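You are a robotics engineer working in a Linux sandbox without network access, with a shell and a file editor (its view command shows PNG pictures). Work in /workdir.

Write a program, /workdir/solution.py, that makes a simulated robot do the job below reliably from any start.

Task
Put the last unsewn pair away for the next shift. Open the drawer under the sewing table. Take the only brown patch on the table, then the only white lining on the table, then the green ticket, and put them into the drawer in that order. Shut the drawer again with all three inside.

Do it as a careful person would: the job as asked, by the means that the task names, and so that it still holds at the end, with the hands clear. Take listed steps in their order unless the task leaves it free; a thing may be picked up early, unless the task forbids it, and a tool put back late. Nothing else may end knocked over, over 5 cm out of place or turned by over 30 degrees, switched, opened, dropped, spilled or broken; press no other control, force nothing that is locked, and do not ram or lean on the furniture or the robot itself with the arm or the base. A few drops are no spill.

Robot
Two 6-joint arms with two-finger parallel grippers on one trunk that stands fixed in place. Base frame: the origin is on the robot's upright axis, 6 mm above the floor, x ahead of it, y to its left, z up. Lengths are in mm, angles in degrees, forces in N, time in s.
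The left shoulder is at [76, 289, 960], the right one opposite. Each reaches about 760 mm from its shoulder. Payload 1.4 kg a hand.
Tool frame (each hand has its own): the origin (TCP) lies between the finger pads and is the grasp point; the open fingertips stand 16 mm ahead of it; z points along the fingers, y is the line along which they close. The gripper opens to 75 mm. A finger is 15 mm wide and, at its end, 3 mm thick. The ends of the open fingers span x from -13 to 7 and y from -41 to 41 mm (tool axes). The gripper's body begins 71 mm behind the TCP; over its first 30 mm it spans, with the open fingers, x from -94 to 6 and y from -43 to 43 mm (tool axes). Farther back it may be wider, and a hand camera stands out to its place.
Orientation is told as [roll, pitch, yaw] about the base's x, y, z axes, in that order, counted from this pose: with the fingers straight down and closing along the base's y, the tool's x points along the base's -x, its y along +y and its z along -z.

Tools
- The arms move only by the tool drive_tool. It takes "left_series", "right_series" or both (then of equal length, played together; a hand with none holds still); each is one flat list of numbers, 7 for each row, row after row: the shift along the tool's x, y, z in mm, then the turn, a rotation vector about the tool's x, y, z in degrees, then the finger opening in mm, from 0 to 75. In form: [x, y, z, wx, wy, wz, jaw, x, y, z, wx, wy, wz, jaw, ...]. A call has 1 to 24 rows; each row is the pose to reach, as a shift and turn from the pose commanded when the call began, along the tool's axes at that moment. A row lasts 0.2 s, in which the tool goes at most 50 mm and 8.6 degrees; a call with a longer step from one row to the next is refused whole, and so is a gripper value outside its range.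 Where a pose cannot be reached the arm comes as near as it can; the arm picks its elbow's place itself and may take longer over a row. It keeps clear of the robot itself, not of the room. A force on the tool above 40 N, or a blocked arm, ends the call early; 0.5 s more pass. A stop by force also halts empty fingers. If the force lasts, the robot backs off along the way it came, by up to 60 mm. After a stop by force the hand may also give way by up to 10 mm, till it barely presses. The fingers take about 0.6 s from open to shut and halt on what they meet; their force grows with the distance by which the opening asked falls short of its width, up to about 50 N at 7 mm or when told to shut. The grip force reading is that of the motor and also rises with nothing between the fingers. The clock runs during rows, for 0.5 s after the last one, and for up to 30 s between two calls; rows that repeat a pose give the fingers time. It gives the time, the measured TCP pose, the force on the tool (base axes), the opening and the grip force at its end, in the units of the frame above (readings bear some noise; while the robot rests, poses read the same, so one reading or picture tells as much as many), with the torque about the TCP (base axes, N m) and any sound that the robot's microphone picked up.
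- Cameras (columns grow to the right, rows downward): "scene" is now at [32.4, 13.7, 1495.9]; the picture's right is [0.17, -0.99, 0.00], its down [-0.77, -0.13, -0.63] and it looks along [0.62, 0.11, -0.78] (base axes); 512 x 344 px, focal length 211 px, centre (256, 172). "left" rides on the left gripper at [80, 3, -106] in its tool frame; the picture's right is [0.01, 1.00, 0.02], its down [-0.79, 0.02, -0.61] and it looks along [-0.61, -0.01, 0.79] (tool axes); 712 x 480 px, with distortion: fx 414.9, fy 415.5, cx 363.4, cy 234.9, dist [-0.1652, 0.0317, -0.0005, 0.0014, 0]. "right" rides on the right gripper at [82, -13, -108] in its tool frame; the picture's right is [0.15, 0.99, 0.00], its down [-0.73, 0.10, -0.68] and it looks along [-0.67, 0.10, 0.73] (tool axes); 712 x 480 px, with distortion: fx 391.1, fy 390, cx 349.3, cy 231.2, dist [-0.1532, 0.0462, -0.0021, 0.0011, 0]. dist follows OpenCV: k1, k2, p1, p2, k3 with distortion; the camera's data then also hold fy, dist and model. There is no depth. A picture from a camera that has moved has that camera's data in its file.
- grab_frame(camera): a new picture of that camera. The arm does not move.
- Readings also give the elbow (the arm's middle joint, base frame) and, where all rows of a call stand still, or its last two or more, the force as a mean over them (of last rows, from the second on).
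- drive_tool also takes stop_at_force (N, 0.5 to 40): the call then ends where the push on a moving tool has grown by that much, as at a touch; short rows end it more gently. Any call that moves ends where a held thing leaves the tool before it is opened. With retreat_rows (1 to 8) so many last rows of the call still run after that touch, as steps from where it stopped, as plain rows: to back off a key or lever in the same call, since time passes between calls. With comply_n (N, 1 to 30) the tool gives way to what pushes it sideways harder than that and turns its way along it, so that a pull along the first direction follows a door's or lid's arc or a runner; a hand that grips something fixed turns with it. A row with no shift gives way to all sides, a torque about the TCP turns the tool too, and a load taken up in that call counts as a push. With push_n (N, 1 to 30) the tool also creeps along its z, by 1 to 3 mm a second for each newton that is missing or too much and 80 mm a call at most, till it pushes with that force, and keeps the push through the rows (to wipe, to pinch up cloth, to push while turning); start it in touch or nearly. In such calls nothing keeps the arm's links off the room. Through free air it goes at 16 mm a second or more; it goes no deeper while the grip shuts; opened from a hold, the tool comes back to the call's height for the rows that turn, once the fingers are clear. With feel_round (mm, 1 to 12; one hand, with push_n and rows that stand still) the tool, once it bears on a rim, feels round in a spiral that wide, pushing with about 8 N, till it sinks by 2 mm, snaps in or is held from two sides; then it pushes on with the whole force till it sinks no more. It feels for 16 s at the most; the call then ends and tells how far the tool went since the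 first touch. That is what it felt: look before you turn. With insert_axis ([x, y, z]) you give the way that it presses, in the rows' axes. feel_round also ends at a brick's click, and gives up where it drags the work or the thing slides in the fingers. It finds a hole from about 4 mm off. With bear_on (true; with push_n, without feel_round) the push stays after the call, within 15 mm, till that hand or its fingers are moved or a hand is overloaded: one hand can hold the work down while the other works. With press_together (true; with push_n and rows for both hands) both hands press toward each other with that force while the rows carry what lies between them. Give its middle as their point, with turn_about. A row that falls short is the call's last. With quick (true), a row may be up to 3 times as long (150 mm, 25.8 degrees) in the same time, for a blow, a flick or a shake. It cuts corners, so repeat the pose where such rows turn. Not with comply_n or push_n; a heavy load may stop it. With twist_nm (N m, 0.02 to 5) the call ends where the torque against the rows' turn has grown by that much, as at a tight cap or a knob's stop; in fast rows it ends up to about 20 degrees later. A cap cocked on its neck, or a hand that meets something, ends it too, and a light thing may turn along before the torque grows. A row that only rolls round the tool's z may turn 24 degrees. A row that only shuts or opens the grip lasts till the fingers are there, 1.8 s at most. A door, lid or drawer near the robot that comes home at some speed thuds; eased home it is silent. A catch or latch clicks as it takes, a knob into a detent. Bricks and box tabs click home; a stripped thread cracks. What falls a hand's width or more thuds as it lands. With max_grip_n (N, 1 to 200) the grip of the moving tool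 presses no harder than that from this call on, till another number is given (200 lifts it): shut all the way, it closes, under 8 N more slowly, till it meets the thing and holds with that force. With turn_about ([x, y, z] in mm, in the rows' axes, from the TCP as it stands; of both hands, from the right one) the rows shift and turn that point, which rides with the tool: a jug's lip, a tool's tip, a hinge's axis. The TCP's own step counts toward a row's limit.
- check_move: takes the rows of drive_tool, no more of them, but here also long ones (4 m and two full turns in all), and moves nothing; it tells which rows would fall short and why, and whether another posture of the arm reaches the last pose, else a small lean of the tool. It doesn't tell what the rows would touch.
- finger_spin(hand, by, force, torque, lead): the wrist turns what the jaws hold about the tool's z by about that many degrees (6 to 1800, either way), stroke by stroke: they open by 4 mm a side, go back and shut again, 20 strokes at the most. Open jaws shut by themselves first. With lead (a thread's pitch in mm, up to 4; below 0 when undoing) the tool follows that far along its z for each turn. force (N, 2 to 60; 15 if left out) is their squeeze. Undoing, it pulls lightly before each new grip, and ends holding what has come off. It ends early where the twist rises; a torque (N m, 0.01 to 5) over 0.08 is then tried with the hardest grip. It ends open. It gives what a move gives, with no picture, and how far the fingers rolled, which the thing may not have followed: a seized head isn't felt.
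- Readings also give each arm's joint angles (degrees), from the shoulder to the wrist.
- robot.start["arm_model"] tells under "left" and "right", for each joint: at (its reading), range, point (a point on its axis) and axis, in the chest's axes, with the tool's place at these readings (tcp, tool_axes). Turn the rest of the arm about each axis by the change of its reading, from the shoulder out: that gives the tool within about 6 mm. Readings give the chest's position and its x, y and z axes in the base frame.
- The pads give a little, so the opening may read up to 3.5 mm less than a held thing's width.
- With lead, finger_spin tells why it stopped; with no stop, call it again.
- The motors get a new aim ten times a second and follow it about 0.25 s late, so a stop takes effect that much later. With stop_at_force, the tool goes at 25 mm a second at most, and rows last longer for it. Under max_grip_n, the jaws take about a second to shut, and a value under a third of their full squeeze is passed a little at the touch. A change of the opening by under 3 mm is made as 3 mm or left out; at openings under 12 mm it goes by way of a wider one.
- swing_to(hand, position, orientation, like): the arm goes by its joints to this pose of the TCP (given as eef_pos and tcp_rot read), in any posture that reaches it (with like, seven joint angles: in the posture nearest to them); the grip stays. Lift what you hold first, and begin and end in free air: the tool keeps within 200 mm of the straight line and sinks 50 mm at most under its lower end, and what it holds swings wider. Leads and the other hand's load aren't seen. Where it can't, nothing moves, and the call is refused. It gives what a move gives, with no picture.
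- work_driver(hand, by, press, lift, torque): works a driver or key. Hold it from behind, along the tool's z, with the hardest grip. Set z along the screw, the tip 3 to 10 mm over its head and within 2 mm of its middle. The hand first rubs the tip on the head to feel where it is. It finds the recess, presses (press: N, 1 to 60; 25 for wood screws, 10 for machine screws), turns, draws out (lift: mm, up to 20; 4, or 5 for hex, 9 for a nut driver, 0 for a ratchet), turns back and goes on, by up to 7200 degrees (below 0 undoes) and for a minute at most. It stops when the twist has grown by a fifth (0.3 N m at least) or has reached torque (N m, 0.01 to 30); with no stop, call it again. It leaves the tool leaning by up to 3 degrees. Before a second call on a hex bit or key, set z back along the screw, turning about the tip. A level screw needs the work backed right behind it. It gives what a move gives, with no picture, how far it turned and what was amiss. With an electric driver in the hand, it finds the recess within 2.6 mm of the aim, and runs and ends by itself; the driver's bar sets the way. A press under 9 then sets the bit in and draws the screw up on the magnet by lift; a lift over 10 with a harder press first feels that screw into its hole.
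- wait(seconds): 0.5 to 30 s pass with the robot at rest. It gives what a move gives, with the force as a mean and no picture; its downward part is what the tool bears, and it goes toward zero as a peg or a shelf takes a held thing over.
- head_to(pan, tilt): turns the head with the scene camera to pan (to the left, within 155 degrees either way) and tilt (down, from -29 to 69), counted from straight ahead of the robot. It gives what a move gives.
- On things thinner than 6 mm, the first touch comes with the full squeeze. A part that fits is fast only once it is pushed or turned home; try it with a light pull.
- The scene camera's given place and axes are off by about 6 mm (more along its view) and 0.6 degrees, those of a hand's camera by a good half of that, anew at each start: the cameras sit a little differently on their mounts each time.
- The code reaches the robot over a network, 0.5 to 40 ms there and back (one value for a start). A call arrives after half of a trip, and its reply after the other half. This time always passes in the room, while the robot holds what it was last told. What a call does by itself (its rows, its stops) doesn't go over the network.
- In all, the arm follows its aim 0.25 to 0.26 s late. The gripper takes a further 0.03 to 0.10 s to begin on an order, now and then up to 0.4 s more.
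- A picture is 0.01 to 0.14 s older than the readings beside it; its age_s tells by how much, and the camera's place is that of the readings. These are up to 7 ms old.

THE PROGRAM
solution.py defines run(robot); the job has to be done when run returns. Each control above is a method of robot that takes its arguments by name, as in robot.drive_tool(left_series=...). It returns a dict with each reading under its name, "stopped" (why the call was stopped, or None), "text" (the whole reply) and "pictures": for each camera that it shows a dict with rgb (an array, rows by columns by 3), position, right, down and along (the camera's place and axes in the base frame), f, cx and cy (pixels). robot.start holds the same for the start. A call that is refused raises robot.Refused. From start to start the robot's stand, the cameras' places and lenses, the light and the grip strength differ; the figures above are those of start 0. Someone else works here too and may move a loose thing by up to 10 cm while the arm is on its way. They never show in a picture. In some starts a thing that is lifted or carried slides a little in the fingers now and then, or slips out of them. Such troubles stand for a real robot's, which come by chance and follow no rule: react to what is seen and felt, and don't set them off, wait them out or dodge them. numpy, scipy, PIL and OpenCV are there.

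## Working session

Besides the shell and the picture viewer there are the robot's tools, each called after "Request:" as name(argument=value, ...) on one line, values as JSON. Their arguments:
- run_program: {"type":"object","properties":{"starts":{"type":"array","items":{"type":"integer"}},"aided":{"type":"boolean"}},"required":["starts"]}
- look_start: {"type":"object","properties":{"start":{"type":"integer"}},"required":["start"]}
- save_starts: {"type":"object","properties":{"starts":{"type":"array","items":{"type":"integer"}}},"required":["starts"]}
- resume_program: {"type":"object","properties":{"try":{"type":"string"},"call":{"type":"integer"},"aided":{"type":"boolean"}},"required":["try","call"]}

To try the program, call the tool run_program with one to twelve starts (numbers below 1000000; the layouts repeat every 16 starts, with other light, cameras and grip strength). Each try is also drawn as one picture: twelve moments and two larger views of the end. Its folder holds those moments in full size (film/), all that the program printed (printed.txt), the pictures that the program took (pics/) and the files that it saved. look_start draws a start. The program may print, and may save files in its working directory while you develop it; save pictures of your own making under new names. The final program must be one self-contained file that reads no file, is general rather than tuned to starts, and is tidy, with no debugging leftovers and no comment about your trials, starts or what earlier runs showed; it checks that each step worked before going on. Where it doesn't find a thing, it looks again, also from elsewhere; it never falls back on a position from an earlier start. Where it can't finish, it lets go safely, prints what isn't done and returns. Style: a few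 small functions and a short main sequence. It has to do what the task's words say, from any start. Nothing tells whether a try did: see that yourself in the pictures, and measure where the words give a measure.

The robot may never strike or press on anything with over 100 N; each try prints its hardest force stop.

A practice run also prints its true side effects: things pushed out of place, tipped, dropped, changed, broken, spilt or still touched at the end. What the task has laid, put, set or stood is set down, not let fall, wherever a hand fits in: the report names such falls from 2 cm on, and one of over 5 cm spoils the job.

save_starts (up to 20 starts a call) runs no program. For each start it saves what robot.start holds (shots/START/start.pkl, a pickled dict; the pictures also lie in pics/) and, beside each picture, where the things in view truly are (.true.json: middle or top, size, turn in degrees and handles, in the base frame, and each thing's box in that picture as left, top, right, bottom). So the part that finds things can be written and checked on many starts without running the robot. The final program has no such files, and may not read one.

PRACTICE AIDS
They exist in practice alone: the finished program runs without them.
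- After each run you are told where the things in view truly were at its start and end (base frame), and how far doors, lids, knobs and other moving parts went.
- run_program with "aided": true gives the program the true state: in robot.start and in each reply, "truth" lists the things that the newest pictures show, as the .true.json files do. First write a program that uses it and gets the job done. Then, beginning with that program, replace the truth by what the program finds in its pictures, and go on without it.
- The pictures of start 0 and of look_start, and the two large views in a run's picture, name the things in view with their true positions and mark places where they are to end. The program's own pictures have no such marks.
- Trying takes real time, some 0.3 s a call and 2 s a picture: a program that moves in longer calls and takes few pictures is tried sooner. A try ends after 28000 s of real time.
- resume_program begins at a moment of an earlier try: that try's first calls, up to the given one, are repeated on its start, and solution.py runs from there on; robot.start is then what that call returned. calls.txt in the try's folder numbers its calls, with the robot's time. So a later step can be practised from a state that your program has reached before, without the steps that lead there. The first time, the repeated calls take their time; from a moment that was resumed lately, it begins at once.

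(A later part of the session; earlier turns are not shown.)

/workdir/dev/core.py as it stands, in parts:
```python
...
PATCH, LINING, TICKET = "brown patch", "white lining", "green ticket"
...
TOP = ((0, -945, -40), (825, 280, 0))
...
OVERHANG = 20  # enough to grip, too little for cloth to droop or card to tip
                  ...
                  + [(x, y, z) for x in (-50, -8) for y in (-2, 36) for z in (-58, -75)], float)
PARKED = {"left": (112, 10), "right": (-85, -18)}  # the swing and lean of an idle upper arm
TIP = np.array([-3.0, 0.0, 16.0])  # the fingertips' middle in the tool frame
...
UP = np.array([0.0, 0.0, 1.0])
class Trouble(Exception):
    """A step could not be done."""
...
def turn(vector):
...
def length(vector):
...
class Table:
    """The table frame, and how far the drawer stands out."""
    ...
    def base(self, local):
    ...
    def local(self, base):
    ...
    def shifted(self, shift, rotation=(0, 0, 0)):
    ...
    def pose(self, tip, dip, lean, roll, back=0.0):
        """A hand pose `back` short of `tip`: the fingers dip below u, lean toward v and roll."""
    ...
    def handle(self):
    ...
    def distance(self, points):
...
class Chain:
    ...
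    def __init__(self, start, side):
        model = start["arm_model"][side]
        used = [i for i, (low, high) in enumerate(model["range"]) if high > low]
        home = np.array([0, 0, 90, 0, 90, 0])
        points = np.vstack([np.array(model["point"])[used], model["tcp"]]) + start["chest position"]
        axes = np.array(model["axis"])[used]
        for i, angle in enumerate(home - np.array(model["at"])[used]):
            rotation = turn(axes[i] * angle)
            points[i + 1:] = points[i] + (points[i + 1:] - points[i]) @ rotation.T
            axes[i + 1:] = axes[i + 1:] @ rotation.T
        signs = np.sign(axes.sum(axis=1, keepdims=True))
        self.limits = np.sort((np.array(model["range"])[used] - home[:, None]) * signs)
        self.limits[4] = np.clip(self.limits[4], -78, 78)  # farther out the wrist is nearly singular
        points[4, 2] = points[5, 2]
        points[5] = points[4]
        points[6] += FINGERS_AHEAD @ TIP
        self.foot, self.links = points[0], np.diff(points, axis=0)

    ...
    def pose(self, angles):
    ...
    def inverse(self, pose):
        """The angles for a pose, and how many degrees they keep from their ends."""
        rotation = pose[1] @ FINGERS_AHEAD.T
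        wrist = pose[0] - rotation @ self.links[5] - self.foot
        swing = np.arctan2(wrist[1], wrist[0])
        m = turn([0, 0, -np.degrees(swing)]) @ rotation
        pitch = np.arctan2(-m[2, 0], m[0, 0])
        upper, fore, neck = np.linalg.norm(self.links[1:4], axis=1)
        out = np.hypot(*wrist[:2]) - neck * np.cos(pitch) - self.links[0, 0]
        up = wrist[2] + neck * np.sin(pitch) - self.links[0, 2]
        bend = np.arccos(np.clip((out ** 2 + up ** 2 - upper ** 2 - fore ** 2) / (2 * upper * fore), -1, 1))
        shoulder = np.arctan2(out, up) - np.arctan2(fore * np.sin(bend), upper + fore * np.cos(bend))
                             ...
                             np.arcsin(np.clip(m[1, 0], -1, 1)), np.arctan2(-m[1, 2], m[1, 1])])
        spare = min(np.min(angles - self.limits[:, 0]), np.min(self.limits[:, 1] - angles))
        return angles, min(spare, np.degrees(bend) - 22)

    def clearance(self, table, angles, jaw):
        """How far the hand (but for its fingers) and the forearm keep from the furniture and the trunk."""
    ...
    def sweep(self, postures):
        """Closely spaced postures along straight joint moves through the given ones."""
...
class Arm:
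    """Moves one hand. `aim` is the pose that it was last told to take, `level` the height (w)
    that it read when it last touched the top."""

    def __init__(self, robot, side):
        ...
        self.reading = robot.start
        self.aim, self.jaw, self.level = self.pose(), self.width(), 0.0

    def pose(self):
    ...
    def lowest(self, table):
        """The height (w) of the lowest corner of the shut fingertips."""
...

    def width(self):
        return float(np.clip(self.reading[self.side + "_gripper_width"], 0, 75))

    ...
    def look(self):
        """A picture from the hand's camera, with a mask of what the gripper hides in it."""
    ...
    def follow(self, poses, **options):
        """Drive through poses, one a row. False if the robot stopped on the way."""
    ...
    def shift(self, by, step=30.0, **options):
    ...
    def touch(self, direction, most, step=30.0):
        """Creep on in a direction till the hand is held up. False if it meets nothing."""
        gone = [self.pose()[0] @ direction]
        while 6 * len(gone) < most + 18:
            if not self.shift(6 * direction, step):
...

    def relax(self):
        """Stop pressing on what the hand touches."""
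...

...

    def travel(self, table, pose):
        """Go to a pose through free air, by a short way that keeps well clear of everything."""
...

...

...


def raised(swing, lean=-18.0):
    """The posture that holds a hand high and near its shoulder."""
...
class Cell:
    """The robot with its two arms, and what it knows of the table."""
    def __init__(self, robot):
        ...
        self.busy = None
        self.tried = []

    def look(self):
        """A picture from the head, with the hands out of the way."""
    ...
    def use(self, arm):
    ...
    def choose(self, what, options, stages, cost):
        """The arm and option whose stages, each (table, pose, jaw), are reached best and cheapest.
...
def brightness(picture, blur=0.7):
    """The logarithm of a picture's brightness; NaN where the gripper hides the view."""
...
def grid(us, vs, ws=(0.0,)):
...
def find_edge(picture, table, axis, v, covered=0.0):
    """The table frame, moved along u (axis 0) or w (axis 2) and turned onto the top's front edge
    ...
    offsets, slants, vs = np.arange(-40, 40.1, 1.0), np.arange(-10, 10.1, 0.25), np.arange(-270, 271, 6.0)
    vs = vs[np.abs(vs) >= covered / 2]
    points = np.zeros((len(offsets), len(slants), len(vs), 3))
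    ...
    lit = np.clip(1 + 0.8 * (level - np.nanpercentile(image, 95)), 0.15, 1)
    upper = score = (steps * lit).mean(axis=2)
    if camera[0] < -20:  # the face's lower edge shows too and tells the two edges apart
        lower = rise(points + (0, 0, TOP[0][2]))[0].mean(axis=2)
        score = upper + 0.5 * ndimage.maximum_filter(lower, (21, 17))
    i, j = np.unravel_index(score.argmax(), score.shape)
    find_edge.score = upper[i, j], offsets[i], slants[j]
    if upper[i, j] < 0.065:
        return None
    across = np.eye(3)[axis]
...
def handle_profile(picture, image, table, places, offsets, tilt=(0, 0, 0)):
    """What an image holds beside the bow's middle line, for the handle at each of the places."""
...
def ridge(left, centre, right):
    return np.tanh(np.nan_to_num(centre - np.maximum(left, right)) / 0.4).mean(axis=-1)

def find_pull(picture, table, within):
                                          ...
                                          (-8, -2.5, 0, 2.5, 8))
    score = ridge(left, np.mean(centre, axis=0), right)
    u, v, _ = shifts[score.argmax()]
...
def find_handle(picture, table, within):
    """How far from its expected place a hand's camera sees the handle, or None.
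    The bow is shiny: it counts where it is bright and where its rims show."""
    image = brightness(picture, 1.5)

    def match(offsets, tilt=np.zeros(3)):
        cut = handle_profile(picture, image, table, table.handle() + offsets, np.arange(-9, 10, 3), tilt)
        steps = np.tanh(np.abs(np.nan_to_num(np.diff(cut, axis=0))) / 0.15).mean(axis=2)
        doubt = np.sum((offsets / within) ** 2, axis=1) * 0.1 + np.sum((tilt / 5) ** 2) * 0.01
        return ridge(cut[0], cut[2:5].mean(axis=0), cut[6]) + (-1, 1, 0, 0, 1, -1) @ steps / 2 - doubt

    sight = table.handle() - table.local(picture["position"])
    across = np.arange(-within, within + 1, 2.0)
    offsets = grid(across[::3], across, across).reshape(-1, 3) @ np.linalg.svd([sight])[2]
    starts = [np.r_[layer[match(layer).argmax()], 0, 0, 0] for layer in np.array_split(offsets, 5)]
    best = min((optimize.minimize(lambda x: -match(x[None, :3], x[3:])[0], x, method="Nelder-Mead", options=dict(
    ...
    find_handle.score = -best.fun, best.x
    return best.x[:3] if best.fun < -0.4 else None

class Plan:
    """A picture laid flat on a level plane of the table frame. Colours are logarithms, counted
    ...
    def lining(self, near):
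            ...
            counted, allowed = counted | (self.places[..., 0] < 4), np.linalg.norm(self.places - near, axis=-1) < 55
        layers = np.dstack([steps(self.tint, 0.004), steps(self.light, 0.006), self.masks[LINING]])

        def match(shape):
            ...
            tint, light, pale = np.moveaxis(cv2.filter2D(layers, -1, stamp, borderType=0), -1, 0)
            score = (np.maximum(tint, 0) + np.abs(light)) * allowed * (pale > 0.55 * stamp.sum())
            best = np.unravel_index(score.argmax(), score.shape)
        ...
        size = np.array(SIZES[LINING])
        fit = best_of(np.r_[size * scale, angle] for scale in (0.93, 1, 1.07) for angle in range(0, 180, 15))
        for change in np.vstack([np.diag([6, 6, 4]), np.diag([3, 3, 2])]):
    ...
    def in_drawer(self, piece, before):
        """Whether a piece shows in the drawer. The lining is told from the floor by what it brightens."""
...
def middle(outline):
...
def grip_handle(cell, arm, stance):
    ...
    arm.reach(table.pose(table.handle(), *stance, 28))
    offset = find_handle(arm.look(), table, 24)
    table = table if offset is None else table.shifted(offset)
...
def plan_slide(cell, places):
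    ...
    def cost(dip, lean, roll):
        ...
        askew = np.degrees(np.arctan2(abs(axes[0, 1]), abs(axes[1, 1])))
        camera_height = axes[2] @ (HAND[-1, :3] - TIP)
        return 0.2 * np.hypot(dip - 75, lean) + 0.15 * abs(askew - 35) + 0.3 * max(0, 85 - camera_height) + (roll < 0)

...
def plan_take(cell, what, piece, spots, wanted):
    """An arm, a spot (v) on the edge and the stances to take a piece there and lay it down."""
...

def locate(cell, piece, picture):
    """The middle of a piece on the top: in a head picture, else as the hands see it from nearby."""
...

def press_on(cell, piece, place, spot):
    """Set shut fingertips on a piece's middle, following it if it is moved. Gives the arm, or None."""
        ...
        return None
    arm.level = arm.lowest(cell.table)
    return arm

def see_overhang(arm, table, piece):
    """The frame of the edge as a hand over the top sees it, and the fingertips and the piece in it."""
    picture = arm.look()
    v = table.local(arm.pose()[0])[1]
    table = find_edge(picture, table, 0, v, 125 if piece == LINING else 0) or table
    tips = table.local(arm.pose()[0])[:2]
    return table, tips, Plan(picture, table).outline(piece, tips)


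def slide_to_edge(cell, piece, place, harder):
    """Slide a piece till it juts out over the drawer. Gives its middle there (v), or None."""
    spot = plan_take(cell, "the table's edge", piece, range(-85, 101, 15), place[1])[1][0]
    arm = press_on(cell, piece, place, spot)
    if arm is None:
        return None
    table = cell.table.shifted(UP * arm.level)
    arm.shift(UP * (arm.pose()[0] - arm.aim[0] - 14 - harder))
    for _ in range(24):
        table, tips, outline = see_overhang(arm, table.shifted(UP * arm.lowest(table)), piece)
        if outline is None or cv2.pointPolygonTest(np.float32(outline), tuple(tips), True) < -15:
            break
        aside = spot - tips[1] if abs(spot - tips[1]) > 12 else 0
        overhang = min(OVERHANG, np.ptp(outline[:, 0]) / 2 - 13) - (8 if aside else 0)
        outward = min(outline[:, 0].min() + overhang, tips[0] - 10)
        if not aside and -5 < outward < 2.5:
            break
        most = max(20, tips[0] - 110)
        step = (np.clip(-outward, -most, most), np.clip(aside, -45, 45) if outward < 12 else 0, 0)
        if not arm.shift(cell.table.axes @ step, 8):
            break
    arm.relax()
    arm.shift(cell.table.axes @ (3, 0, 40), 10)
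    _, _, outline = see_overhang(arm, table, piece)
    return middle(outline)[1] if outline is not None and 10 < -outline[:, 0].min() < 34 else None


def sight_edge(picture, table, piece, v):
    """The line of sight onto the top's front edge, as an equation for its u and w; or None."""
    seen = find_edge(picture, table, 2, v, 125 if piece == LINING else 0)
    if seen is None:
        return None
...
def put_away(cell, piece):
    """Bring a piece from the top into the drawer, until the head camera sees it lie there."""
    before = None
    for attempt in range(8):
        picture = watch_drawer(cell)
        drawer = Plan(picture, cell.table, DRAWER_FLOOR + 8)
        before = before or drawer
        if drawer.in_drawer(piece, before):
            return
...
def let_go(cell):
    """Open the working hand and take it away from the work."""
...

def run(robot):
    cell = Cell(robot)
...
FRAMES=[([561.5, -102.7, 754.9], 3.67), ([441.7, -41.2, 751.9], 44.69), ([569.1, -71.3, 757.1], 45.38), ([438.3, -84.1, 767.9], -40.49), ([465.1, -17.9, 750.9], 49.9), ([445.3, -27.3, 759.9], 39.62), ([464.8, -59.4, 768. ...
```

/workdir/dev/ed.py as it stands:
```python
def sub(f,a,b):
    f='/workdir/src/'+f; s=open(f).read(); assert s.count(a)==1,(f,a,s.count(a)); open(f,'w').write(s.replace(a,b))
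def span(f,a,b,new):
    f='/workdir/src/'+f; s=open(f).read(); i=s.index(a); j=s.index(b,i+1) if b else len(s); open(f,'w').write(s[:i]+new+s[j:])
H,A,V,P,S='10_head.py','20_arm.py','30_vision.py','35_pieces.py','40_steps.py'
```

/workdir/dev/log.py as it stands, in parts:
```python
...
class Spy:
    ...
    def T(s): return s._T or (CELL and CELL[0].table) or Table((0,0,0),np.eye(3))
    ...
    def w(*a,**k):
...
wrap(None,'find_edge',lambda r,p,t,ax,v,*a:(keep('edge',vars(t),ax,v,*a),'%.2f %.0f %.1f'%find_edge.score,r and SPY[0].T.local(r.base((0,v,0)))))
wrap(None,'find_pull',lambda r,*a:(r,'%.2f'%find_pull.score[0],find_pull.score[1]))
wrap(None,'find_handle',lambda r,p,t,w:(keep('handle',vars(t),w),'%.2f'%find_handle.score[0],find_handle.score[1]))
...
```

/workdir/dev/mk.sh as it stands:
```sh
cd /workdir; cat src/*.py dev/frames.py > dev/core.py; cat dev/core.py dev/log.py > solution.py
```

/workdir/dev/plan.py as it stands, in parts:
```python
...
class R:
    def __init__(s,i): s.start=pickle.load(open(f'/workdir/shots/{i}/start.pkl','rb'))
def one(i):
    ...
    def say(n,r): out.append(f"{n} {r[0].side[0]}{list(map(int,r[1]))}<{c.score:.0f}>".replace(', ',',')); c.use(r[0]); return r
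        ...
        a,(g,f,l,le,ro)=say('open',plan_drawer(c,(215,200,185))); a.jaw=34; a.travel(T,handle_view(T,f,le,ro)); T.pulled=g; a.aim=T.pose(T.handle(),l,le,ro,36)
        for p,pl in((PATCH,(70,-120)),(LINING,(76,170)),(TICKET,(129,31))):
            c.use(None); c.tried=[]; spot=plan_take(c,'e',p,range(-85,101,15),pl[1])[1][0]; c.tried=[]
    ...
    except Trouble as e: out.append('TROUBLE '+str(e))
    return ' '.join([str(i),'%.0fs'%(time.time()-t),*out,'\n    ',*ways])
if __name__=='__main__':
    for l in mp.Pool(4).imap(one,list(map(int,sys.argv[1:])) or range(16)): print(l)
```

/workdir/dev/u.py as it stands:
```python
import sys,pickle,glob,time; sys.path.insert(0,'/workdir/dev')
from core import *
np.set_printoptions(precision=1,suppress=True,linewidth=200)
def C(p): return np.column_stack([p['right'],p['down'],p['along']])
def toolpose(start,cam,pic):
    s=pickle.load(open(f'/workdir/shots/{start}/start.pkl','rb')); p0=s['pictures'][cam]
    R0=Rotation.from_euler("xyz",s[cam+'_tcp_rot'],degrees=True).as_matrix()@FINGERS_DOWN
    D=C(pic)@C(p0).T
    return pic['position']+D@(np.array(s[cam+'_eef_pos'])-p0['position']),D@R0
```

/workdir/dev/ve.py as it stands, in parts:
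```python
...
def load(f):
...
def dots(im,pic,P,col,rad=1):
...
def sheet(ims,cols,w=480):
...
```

View /workdir/dev/o.png

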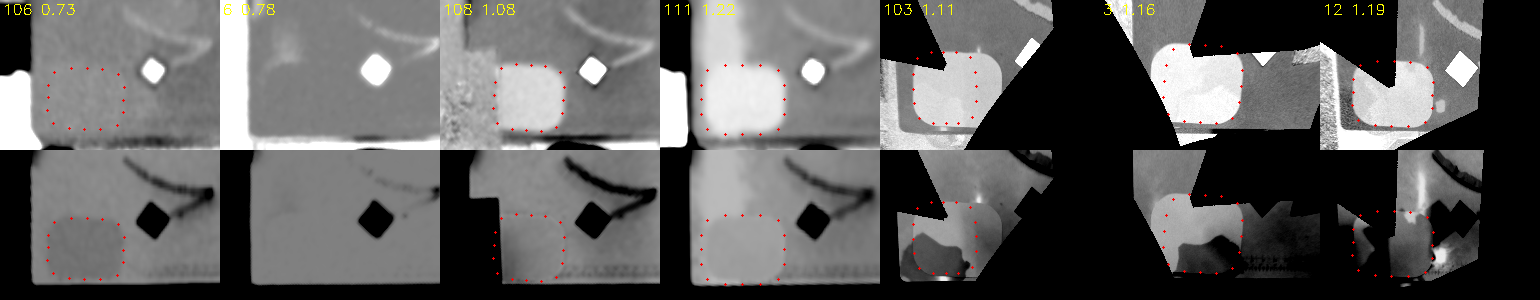

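```bash
cd /workdir/dev && cat > /tmp/p2.py <<'E'
import sys; sys.path.insert(0,'/workdir/dev')
from ed import *
# wrist/elbow limits
sub(A,'''        self.limits[4] = np.clip(self.limits[4], -78, 78)  # farther out the wrist is nearly singular
''','''        self.limits[2, 0], self.limits[4] = -54, (-78, 78)  # beyond, elbow and wrist are nearly singular
''')
sub(A,'''        spare = min(np.min(angles - self.limits[:, 0]), np.min(self.limits[:, 1] - angles))
        return angles, min(spare, np.degrees(bend) - 22)
''','''        return angles, min(np.min(angles - self.limits[:, 0]), np.min(self.limits[:, 1] - angles))
''')
# touch
span(A,'        gone = [self.pose()[0] @ direction]\n','    def relax','''        gone, push = [self.pose()[0] @ direction], [-self.force() @ direction]
        while 6 * len(gone) < most + 18:
            if not self.shift(6 * direction, step):
                return bool(self.reading["stopped"])
            gone.append(self.pose()[0] @ direction)
            push.append(-self.force() @ direction)
            past_friction = gone[-1] - gone[0] > 5 or self.aim[0] @ direction - gone[-1] > 20
            stalled = past_friction and len(gone) > 2 and gone[-1] - gone[-3] < 3.5
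            if stalled or gone[-1] - gone[-2] < 2 and push[-1] > max(16, push[-2] + 4):
                return True
        return False

''')
sub(A,'''    def width(self):''','''    def force(self):
        return np.array(self.reading[self.side + "_force"])

    def width(self):''')
# travel
span(A,'    def travel(self','def raised','''    def route(self, table, pose):
        """Poses along a short way to a pose that keeps well clear of everything."""
        def posture(end, shift):
            angles = self.chain.inverse((end[0] + shift, end[1]))[0]
            return np.clip(angles, *(self.chain.limits + (4, -4)).T)

        def exits(end):
            lifted, backed = posture(end, 70 * UP), posture(end, -50 * end[1][:, 2])
            return [[], [lifted], [posture(end, 150 * UP)], [lifted, raised(lifted[0])], [backed, raised(backed[0])]]

        def gap(angles):
            place, axes = self.chain.pose(angles)
            tips = place + np.outer((-0.5, 0.5), axes[:, 1] * self.jaw)
            return min(table.distance(tips).min() - 8, self.chain.clearance(table, angles, self.jaw))

        here, there = self.chain.inverse(self.aim)[0], self.chain.inverse(pose)[0]
        ways = [self.chain.sweep([here, *a, *b[::-1], there]) for a, b in product(exits(self.aim), exits(pose))]
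        way, gaps = min(((way, np.array([gap(angles) for angles in way])) for way in ways),
                        key=lambda offer: np.sum(1 + np.maximum(50 - offer[1], 0) ** 3 / 1500))
        if gaps.min() < min(12, gap(here) - 6, gap(there) - 6):
            raise Trouble(f"the {self.side} arm has no clear way")
        return [self.chain.pose(angles) for angles in way[:-1]] + [pose]

    def travel(self, table, pose):
        """Go to a pose through free air."""
        if length(self.aim[0] - self.pose()[0]) > 25:
            self.aim = self.pose()
        if not self.follow(self.route(table, pose)):
            raise Trouble(f"the {self.side} arm was stopped on its way")


''')
# handle
span(V,'''    image = brightness(picture, 1.5)
''','    across = np.arange(-within','''    image = brightness(picture, 1.5)
    sight = np.linalg.svd([table.handle() - table.local(picture["position"])])[2]  # along and across the view

    def match(offsets, tilt=np.zeros(3)):
        cut = handle_profile(picture, image, table, table.handle() + offsets, np.arange(-9, 10, 3), tilt)
        rims = np.tensordot((-1, 1, 0.3, 0.3, 1, -1), np.tanh(np.abs(np.diff(cut, axis=0)) / 0.15), 1)
        fits = np.nan_to_num(rims + ridge(cut[0], cut[2:5].mean(axis=0), cut[6]), nan=0.6) / 2
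        thirds = np.array([third.mean(axis=1) for third in np.array_split(fits, 3, axis=1)])
        doubt = (offsets @ sight.T / within) ** 2 @ (0.4, 0.1, 0.1) + np.sum((tilt / 5) ** 2) * 0.01
        return thirds.mean(axis=0) + thirds.min(axis=0) - doubt

''')
sub(V,'.reshape(-1, 3) @ np.linalg.svd([sight])[2]','.reshape(-1, 3) @ sight')
sub(V,'best.fun < -0.4','best.fun < -0.85')
sub(V,'''/ 0.4).mean(axis=-1)''','/ 0.4)')
sub(V,'score = ridge(left, np.mean(centre, axis=0), right)','score = ridge(left, np.mean(centre, axis=0), right).mean(axis=1)')
sub(S,'find_handle(arm.look(), table, 24)','find_handle(arm.look(), table, 20)')
# edge
sub(V,'    if upper[i, j] < 0.065:\n','    if upper[i, j] < 0.06 + min(abs(offsets[i]), 16) / 400:\n')
span(S,'def see_overhang','def sight_edge','''def see_overhang(arm, table, piece):
    """The frame of the edge as a hand over the top sees it, and the piece's outline in it or None."""
    picture = arm.look()
    outline = Plan(picture, table).outline(piece, table.local(arm.pose()[0])[:2])
    if outline is None:
        return table, None
    edge = find_edge(picture, table, 0, middle(outline)[1], 145 if piece == LINING else 0) or table
    return edge, edge.local(table.base(outline @ np.eye(2, 3)))[:, :2]


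def slide_to_edge(cell, piece, outline, harder):
    """Slide a piece till it juts out over the drawer. Gives its middle there (v), or None."""
    spot = plan_take(cell, "the table's edge", piece, range(-85, 101, 15), middle(outline)[1])[1][0]
    arm = press_on(cell, piece, middle(outline), spot)
    if arm is None:
        return None
    table = cell.table.shifted(UP * arm.level)
    farthest = table.local(arm.pose()[0])[0] - outline[:, 0].min() - OVERHANG - 22
    arm.shift(UP * (arm.pose()[0] - arm.aim[0] - 14 - harder))
    for _ in range(24):
        table, outline = see_overhang(arm, table.shifted(UP * arm.lowest(table)), piece)
        tips = table.local(arm.pose()[0])[:2]
        if outline is None or cv2.pointPolygonTest(np.float32(outline), tuple(tips), True) < -15:
            break
        aside = spot - tips[1] if abs(spot - tips[1]) > 12 else 0
        overhang = min(OVERHANG, np.ptp(outline[:, 0]) / 2 - 13) - (8 if aside else 0)
        outward = min(outline[:, 0].min() + overhang, tips[0] - 10, cell.table.local(arm.pose()[0])[0] - farthest)
        if not aside and -5 < outward < 2.5:
            break
        most = max(20, tips[0] - 110)
        step = (np.clip(-outward, -most, most), np.clip(aside, -45, 45) if outward < 12 else 0, 0)
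        if not arm.shift(cell.table.axes @ step, 8):
            break
    arm.relax()
    arm.shift(cell.table.axes @ (3, 0, 40), 10)
    _, outline = see_overhang(arm, table, piece)
    return middle(outline)[1] if outline is not None and 10 < -outline[:, 0].min() < 34 else None


''')
span(S,'def locate','def press_on','''def look_down(cell, piece, place):
    """A picture of a place on the top from a hand held over it."""
    def view(*stance):
        spot, axes = cell.table.pose((*place, 0), *stance)
        return spot - axes @ (CAMERA + 230 * CAMERA_AXIS - TIP), axes

    def slant(*stance):
        return 40 * (1 + view(*stance)[1][2] @ CAMERA_AXIS)

    stances = product(range(45, 126, 10), (-30, 0, 30), range(-90, 91, 45))
    arm, stance = cell.choose(f"look for the {piece}", stances, lambda *s: [(cell.table, view(*s), 0)], slant)
    cell.use(arm)
    arm.jaw = 0
    arm.travel(cell.table, view(*stance))
    return Plan(arm.look(), cell.table.shifted(UP * arm.level))


def locate(cell, piece, picture):
    """The outline of a piece on the top: in a head picture, else as the hands see it from nearby."""
    outline = Plan(picture, cell.table).outline(piece)
    for place in product((80, 190), (160, 20, -120)):
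        if outline is None:
            with suppress(Trouble):
                outline = look_down(cell, piece, place).outline(piece)
    if outline is None:
        raise Trouble(f"the {piece} was not found")
    return outline


''')
sub(S,'HAND[-1, :3] - TIP','CAMERA - TIP')
sub(S,'0.15 * abs(askew - 35) + 0.3 * max(0, 85 - camera_height) + (roll < 0)','0.15 * abs(askew - 45) + 0.3 * max(0, 80 - camera_height) + 3 * (roll < 0)')
sub(H,'PARKED = ','CAMERA, CAMERA_AXIS = np.array([81.0, 0, -107]), np.array([-0.64, 0, 0.77])  # roughly, in the tool frame\nPARKED = ')
# retries
sub(S,'''    before = None
    for attempt in range(8):''','''    for attempt in range(6):''')
sub(S,'''        before = before or drawer
        if drawer.in_drawer(piece, before):''','''        if drawer.in_drawer(piece, cell.drawer_before.setdefault(piece, drawer)):''')
sub(A,'''        self.tried = []
''','''        self.tried = []
        self.drawer_before = {}  # how the drawer looked before each piece's turn
''')
span(S,'def run(robot)',None,'''def carry_out(cell, name, step):
    """Do a step, beginning it afresh after trouble. False if it can't be done."""
    cell.tried.clear()
    for _ in range(3):
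        try:
            step(cell)
            return True
        except (Trouble, cell.robot.Refused) as reason:
            print(f"Could not {name}: {reason}.")
            with suppress(Trouble, cell.robot.Refused):
                let_go(cell)
    return False


def run(robot):
    cell = Cell(robot)
    steps = [("find the table", survey), ("open the drawer", open_drawer),
             *((f"put the {piece} in", partial(put_away, piece=piece)) for piece in (PATCH, LINING, TICKET)),
             ("shut the drawer", shut_drawer)]
    for done, (name, step) in enumerate(steps):
        if not carry_out(cell, name, step):
            print(f"Not done: {', '.join(name for name, _ in steps[done:])}.")
            return
    print("The patch, the lining and the ticket lie in the shut drawer.")
''')
sub(P,'steps(self.tint, 0.004)','steps(self.tint, 0.005)')
sub(P,'(np.maximum(tint, 0) + np.abs(light))','(1.5 * np.maximum(tint, 0) + 0.5 * np.abs(light))')
E
python3 /tmp/p2.py; sh mk.sh; time OMP_NUM_THREADS=1 python3 l2.py 010 011 012; cd ..; OMP_NUM_THREADS=1 python3 - <<'E'
import sys; sys.path.insert(0,'/workdir/dev')
from u import *
import multiprocessing as mp
def one(a):
    i,cam=a; s=pickle.load(open(f'shots/{i}/start.pkl','rb')); T=Table(FRAMES[i%16][0],turn([0,0,FRAMES[i%16][1]]))
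    p=Plan(s['pictures'][cam],T); p.outline(LINING); vis=np.isfinite(p.light[(np.abs(p.places-(76,170))<(60,75)).all(-1)]).mean()
    return Plan.score[0],length(middle(Plan.rim)-(76,170))<50,vis,i,cam
R=mp.Pool(4).map(one,[(i,c) for i in list(range(18))+[19,23,28,29,32,39,44,45,1007,1015] for c in('left','right')])
print('ok',*['%.2f/%.1f'%(r[0],r[2]) for r in sorted(R) if r[1]]); print('bad',*['%.2f/%.1f'%(r[0],r[2]) for r in sorted(R)[::-1] if not r[1]][:16])
E
```

```text
head 106:0.53(129,-180) 6:0.59(87,-449) 12:1.03(-4,-15) 103:1.12(3,-4) 108:1.23(1,-3) 111:1.29(1,1) 109:1.41(-0,-3) 110:1.48(-1,3) 102:1.53(5,1) 104:1.53(5,-3) 3:1.56(-1,14) 11:1.70(-1,8) 14:1.71(24,5) 0:1.76(-2,8) 0:1.77(-2,8) 105:1.83(-3,11) 98:1.84(-1,-10) 4:1.96(-3,-4) 5:1.98(7,-3) 5:1.98(7,-3) 100:2.03(-10,5) 97:2.12(-2,-4) 2:2.20(-0,6) 1:2.31(-4,0)
head, gone 5:0.45 100:0.47 105:0.52 6:0.52 98:0.53 104:0.54 97:0.55 2:0.55 5:0.57 11:0.62 12:0.62 4:0.63 110:0.65 14:0.67 1:0.70 111:0.71 109:0.71 0:0.87 0:0.88 3:0.92
hover 103:1.16(23,26) 3:1.23(27,-22) 12:1.38(6,11) 4:1.43(-3,10) 6:1.45(10,-20) 0:1.51(-2,-4) 100:1.56(-2,13) 97:1.57(-14,-6) 0:1.59(-4,-4) 11:1.61(1,-2) 109:1.62(-6,-7) 14:1.64(12,2) 1:1.65(-6,-4) 5:1.68(7,1) 111:1.72(9,3) 5:1.74(7,1) 110:1.83(17,5) 98:1.84(-3,-2) 105:1.88(7,3) 2:1.99(2,-0) 104:2.08(3,1)
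ok 0.55/1.0 0.64/1.0 0.66/0.4 0.66/1.0 0.71/1.0 0.74/1.0 0.79/1.0 0.83/1.0 0.85/1.0 1.10/1.0 1.14/1.0 1.24/1.0 1.29/1.0 1.38/1.0 1.56/0.8 1.60/1.0 1.60/1.0 1.62/1.0 1.64/0.7 1.73/0.9 1.81/1.0 1.90/1.0 1.96/1.0 1.97/1.0 1.99/1.0 2.15/1.0 2.18/1.0 2.33/1.0 2.33/1.0 2.35/1.0 2.35/1.0 2.35/1.0 2.43/1.0 2.44/1.0 2.44/1.0 2.49/1.0 2.58/1.0 2.59/1.0 2.61/1.0 2.66/1.0 2.78/1.0
bad 2.28/1.0 1.26/1.0 1.02/1.0 0.96/1.0 0.89/1.0 0.84/1.0 0.82/1.0 0.82/1.0 0.66/1.0 0.61/1.0 0.61/1.0 0.59/1.0 0.42/1.0 0.31/0.1 0.21/0.0
real	0m59.058s
user	1m35.736s
sys	0m2.239s
```

```bash
cd /workdir/dev && python3 - <<'E'
import sys; sys.path.insert(0,'/workdir/dev')
from ed import *
sub(P,'for scale in (0.93, 1, 1.07) for angle','for scale in (0.92, 0.99, 1.06, 1.13) for angle')
E
sh mk.sh; cd ..; cat > dev/l4.py <<'E'
import sys; sys.path.insert(0,'/workdir/dev')
from ve import *
import multiprocessing as mp
def one(a):
    i,cam=a; s=pickle.load(open(f'/workdir/shots/{i}/start.pkl','rb')); T=Table(FRAMES[i%16][0],turn([0,0,FRAMES[i%16][1]]))
    class R:
        start=s
        def grab_frame(self,camera): return s
    pic=Arm(R(),cam).look(); p=Plan(pic,T); p.outline(LINING); vis=np.isfinite(p.light[(np.abs(p.places-(76,170))<(60,75)).all(-1)]).mean()
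    im=base(pic); dots(im,pic,T.base(Plan.rim@np.eye(2,3)),(0,0,255),3); cv2.putText(im,f'{i}{cam[0]} %.2f'%Plan.score[0],(4,460),0,1.6,(0,255,255),4)
    return Plan.score[0],length(middle(Plan.rim)-(76,170))<60,vis,i,cam,im
R=sorted(mp.Pool(4).map(one,[(i,c) for i in list(range(18))+[19,23,28,29,32,39,44,45,1007,1015] for c in('left','right')]),key=lambda r:r[0])
print('ok',*['%.2f/%.1f'%(r[0],r[2]) for r in R if r[1]]); print('bad',*['%.2f/%.1f'%(r[0],r[2]) for r in R[::-1] if not r[1]][:16])
sheet([r[-1] for r in R if r[2]>.7 and(r[0]<1.1 or not r[1]) or not r[1] and r[0]>1][:20],5,300)
E
OMP_NUM_THREADS=1 python3 dev/l4.py
```

```text
ok 0.57/1.0 0.62/0.4 0.69/1.0 0.69/1.0 0.70/0.6 0.81/1.0 0.85/1.0 0.86/0.6 1.00/1.0 1.21/0.8 1.23/0.8 1.25/1.0 1.30/1.0 1.30/1.0 1.39/0.6 1.58/0.8 1.60/0.9 1.63/1.0 1.68/0.7 1.75/0.9 1.83/1.0 1.93/1.0 1.95/1.0 1.96/1.0 1.97/1.0 2.17/1.0 2.18/1.0 2.25/1.0 2.29/1.0 2.29/1.0 2.30/1.0 2.31/1.0 2.35/1.0 2.40/1.0 2.43/1.0 2.47/1.0 2.48/1.0 2.51/1.0 2.57/1.0 2.64/1.0 2.71/1.0
bad 0.98/0.9 0.96/0.5 0.86/0.3 0.85/0.3 0.79/0.4 0.72/0.8 0.67/0.2 0.65/0.3 0.63/0.8 0.63/0.2 0.59/0.3 0.53/1.0 0.41/0.8 0.31/0.1 0.16/0.0
```

View /workdir/dev/o.png

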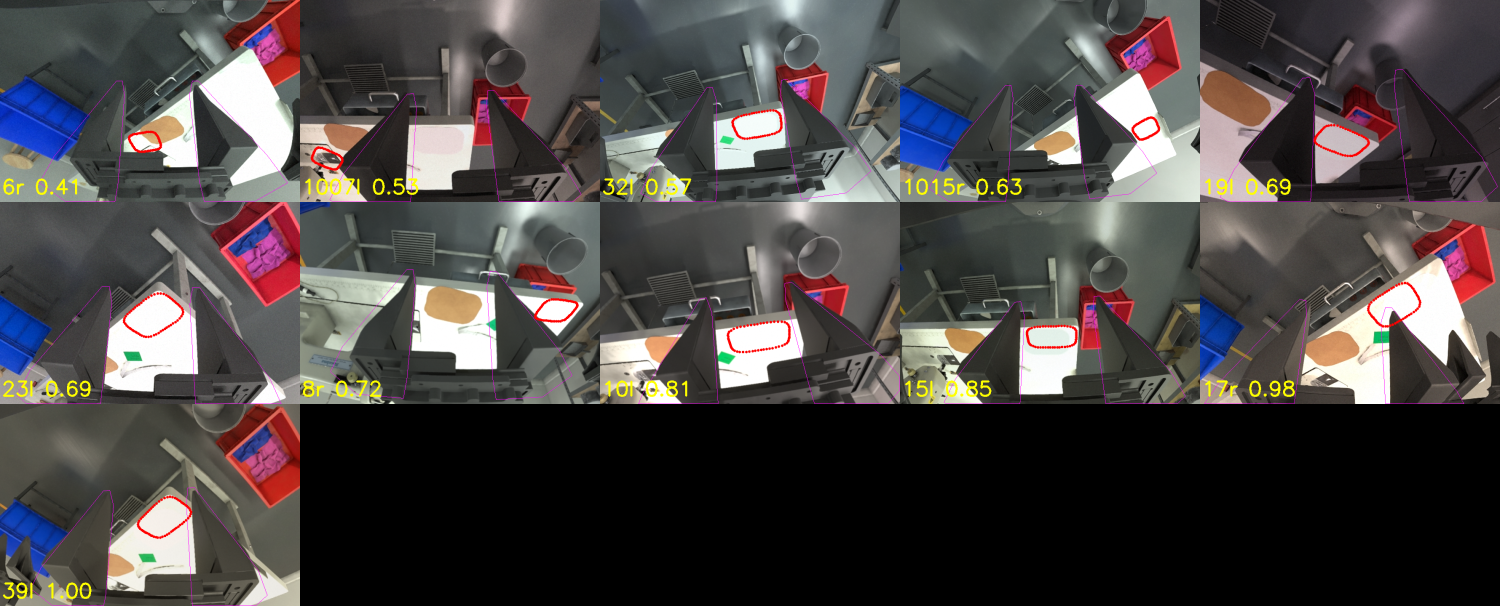

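```bash
cd /workdir/dev && sed -i "s/wrap(None,'find_pull',lambda r,\*a:(r,/wrap(None,'find_pull',lambda r,*a:(r and r[0],/" log.py && sh mk.sh && cat > ov.py <<'E'
# replay the slides' pictures: overhang estimates against the truth
from ve import *
import multiprocessing as mp
name={PATCH:'brown patch',LINING:'white lining',TICKET:'green bundle ticket'}
def one(d):
    out=[]; t=None; last=0
    for f in sorted(glob.glob(d+'/f*.pkl')):
        r=pickle.load(open(f,'rb'))
        if 'see_overhang' not in r['tag']: t=None; continue
        r,pic,arm=load(f); T=Table(*r['T']); n=int(f.split('/')[-1][1:4])
        if t is None: t=Table(*r['table']); last=n-2
        if n-last==2: t=t.shifted(UP*arm.lowest(t))
        t,o=see_overhang(arm,t,r['piece']); true=-T.local(r['alltruth'][name[r['piece']]]['own_corners'])[:,0].min()
        if 0<true<40: out.append((d.split('start')[1],n,r['piece'],n-last>2,(-o[:,0].min() if o is not None else np.nan)-true))
        last=n
    return out
R=sum(mp.Pool(4).map(one,[p for g in sys.argv[1:] for p in sorted(glob.glob('/workdir/runs/'+g+'*'))]),[])
for p in name:
    for lifted in(False,True):
        E=[r for r in R if r[2]==p and r[3]==lifted]; e=np.array([r[4] for r in E]); m=np.nanmedian(e)
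        print(p,'lifted' if lifted else 'pressed',np.nanpercentile(e,[0,10,50,90,100]),*[f'{r[0]}/{r[1]}:{r[4]:.0f}' for r in E if not abs(r[4]-m)<8])
E
time OMP_NUM_THREADS=1 python3 ov.py 011 012; python3 - <<'E'
s=open('plan.py').read()
s=s.replace("        for p,pl in","""        core.Plan=lambda *a:None; Arm.look=lambda s:None; ch=Cell.choose
        Cell.choose=lambda s,*a:say('look',ch(s,*a))
        for pl in ((80,160),(80,-120)): look_down(c,LINING,pl)
        Cell.choose=ch
        for p,pl in""").replace("*out,'\\n    ',*ways]","*[o for o in out if o[:4] in('look','lini','TROU')],'least',min(int(w.split(':')[1].split('/')[0]) for w in ways),min(int(w.split('/')[1]) for w in ways)]")
open('plan.py','w').write(s)
E
OMP_NUM_THREADS=1 python3 plan.py
```

```text
brown patch pressed [-1.2  0.9  4.8  6.9 21.8] 14/60:22
brown patch lifted [-1.  -0.   4.3  6.7  7.6]
white lining pressed [-30.5   1.7   6.5  10.8  12.6] 103/97:-31 103/99:-29
white lining lifted [ 2.2  3.9  6.5  9.5 13.7]
green ticket pressed [-5.3 -2.3 -0.9  0.5  1.4]
green ticket lifted [-3.3 -1.3 -0.2  1.2  1.8]
real	3m48.398s
user	6m42.808s
sys	0m32.647s
multiprocessing.pool.RemoteTraceback: 
"""
Traceback (most recent call last):
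  File "/workdir/dev/plan.py", line 31, in one
    return ' '.join([str(i),'%.0fs'%(time.time()-t),*[o for o in out if o[:4] in('look','lini','TROU')],'least',min(int(w.split(':')[1].split('/')[0]) for w in ways),min(int(w.split('/')[1]) for w in ways)])
           ~~~~~~~~^^^^^^^^^^^^^^^^^^^^^^^^^^^^^^^^^^^^^^^^^^^^^^^^^^^^^^^^^^^^^^^^^^^^^^^^^^^^^^^^^^^^^^^^^^^^^^^^^^^^^^^^^^^^^^^^^^^^^^^^^^^^^^^^^^^^^^^^^^^^^^^^^^^^^^^^^^^^^^^^^^^^^^^^^^^^^^^^^^^^^^^^^^^^
TypeError: sequence item 6: expected str instance, int found
"""

The above exception was the direct cause of the following exception:

Traceback (most recent call last):
  File "/workdir/dev/plan.py", line 33, in <module>
    for l in mp.Pool(4).imap(one,list(map(int,sys.argv[1:])) or range(16)): print(l)
             ~~~~~~~~~~~~~~~^^^^^^^^^^^^^^^^^^^^^^^^^^^^^^^^^^^^^^^^^^^^^^
TypeError: sequence item 6: expected str instance, int found
```

```bash
cd /workdir/dev && sed -i "s/return ' '.join(\[str(i)/return ' '.join(map(str,[str(i)/; s/for w in ways)\])$/for w in ways)]))/" plan.py && cat > os1.py <<'E'
# replay one slide with overlays: os1.py run from to
from ve import *
t=None; ims=[]
for n in range(int(sys.argv[2]),int(sys.argv[3])+1):
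    for f in glob.glob(f'/workdir/runs/{sys.argv[1]}/f{n:03d}_*'):
        r,pic,arm=load(f); T=Table(*r['T']); t=t or Table(*r['table']); t=t.shifted(UP*arm.lowest(t))
        t,o=see_overhang(arm,t,r['piece']); print(n,'%.2f %.0f %.1f'%find_edge.score,T.local(t.base((0,170,0))),o is not None and (o.min(0),o.max(0)))
        im=base(pic); dots(im,pic,t.base(grid([0],np.arange(-200,400,6))),(0,0,255),2)
        if o is not None: dots(im,pic,t.base(o@np.eye(2,3)),(255,0,0),2)
        ims.append(im)
sheet(ims,4,380)
E
python3 os1.py 012_start103 93 99
```

```text
93 0.13 -11 7.2 [ -5.  162.5   6. ] (array([ 21. , 108.2]), array([155.6, 266.3]))
95 0.09 -10 0.2 [-15.  163.7   6.2] (array([ 25.4, 109. ]), array([154.6, 263.8]))
97 0.09 -6 10.0 [-23.3 165.1   5.9] (array([ 14.3, 119.7]), array([139.4, 275.4]))
99 0.10 -34 -7.8 [-23.3 165.1   5.2] (array([ -8.4, 115.3]), array([120.4, 264.7]))
```

View /workdir/dev/o.png

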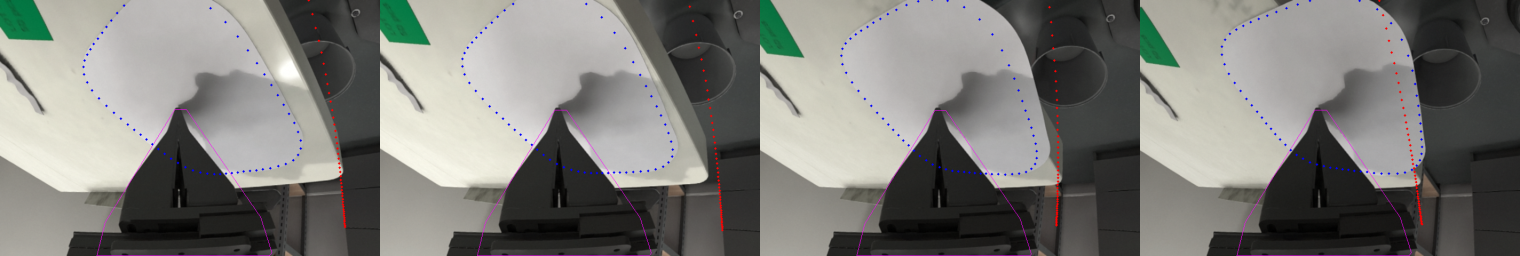

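```bash
cd /workdir/dev && python3 - <<'E'
import sys; sys.path.insert(0,'/workdir/dev')
from ed import *
sub(V,'vs = vs[np.abs(vs) >= covered / 2]','vs = vs[(np.abs(vs) >= covered / 2) & (v + vs < TOP[1][1])]')
sub(V,'upper = score = (steps * lit).mean(axis=2)','upper = score = (steps * lit).sum(axis=2) / 70 - (slants / 40) ** 2')
sub(V,'[0].mean(axis=2)\n        score','[0].sum(axis=2) / 70\n        score')
sub(S,'''        return 0.2 * np.hypot(dip - 75, lean) + 0.15 * abs(askew - 45) + 0.3 * max(0, 80 - camera_height) + 3 * (roll < 0)
''','''        faces_end = (axes[1] @ CAMERA_AXIS > 0) * max(1, places[0][1] / 12)
        return 0.2 * np.hypot(dip - 75, lean) + 0.15 * abs(askew - 45) + 0.3 * max(0, 80 - camera_height) + faces_end
''')
E
sh mk.sh; python3 os1.py 012_start103 93 99; python3 os1.py 011_start14 58 62; OMP_NUM_THREADS=1 python3 plan.py
```

```text
93 0.05 -2 1.2 [  6.8 162.4   6. ] (array([14.5, 99.3]), array([141.5, 252.7]))
95 0.04 -2 0.8 [  6.8 162.4   6.2] (array([ 0. , 98.8]), array([136. , 253.2]))
97 0.03 -3 -0.5 [  6.8 162.4   5.9] (array([-20.1,  97.8]), array([116.1, 254.2]))
99 0.04 -5 1.5 [  6.8 162.4   5.2] (array([-41.8,  96.4]), array([101.8, 255.6]))
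58 0.05 -15 -1.0 [ 21.2 176.4   2. ] (array([ -16., -212.]), array([128., -44.]))
60 0.10 -18 -3.2 [ 21.2 176.4   1.6] (array([ -24., -170.]), array([116.,  -4.]))
62 0.15 -18 -2.8 [ -9.  176.5   1.8] (array([ -17.9, -172.2]), array([127.1,  -4.4]))
0 36s look l[75,-30,-90]<23> look r[65,-30,-90]<30> lining l[65,-30,-35]<30> least 48 48
1 35s look r[75,-30,-90]<30> look r[85,-30,-45]<30> lining r[75,0,50]<30> least 24 48
2 33s look r[65,-30,-90]<30> look r[45,-30,-90]<28> lining r[55,15,50]<30> least 58 117
3 36s look l[65,30,90]<30> look l[65,-30,-90]<30> lining l[55,15,50]<30> least 34 79
4 34s look r[75,-30,-90]<30> look r[75,-30,-90]<30> lining l[75,0,50]<30> least 32 81
5 37s look r[75,30,90]<30> look r[75,-30,-90]<30> lining r[65,0,50]<30> least 34 48
6 35s look r[75,-30,-90]<30> look r[85,-30,-45]<30> lining r[75,0,50]<30> least 34 106
7 31s look r[75,-30,-90]<30> look r[65,-30,-45]<30> lining r[65,0,65]<30> least 72 127
8 46s look l[85,-30,-90]<30> look r[75,-30,-90]<30> lining l[65,0,50]<30> least 25 39
9 33s look r[85,30,90]<30> look r[85,-30,-90]<30> lining r[75,0,50]<30> least 26 60
10 33s look l[75,-30,-90]<30> look r[65,30,90]<30> lining l[55,0,65]<30> least 32 38
11 34s look r[85,30,90]<30> look r[85,-30,-90]<30> lining r[75,0,50]<30> least 29 60
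12 32s look l[115,30,45]<30> look l[125,-30,0]<30> lining l[75,30,50]<28> least 39 39
13 34s look l[65,30,90]<30> look l[65,-30,-90]<30> lining l[55,15,50]<30> least 34 36
14 37s look r[85,30,45]<30> look r[85,-30,-90]<29> lining r[65,15,50]<30> least 39 39
15 29s look r[85,30,45]<30> look r[75,-30,-90]<30> lining r[65,15,50]<30> least 29 39
```

View /workdir/dev/o.png

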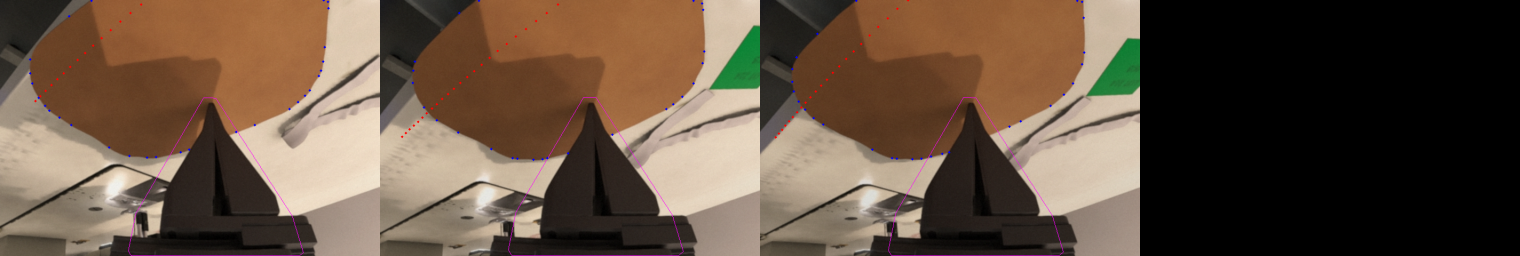

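```bash
cd /workdir/dev && python3 - <<'E'
import sys; sys.path.insert(0,'/workdir/dev')
from ed import *
sub(A,'''`level` the height (w)
    that it read when it last touched the top."""''','''`offset` is where in the
    table frame it last found the top's front edge by its own readings."""''')
sub(A,'self.level = self.pose(), self.width(), 0.0','self.offset = self.pose(), self.width(), np.zeros(3)')
f='/workdir/src/'+S; s=open(f).read(); s=s.replace('UP * arm.level','arm.offset').replace('arm.level = arm.lowest','arm.offset[2] = arm.lowest'); open(f,'w').write(s)
sub(S,'''    _, outline = see_overhang(arm, table, piece)
''','''    table, outline = see_overhang(arm, table, piece)
    arm.offset[0] = np.clip(cell.table.local(table.base((0, spot, 0)))[0], -25, 25)
''')
E
sh mk.sh; grep -n level ../src/*.py | cut -c1-120
```

```text
../src/30_vision.py:83:    steps, level = rise(points)
../src/30_vision.py:84:    lit = np.clip(1 + 0.8 * (level - np.nanpercentile(image, 95)), 0.15, 1)
../src/35_pieces.py:2:    """A picture laid flat on a level plane of the table frame. Colours are logarithms, counted
../src/35_pieces.py:7:    def __init__(self, picture, table, level=0.0):
../src/35_pieces.py:8:        places = grid(np.arange(-190, 380, self.CELL), np.arange(-360, 340, self.CELL), [level])
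```

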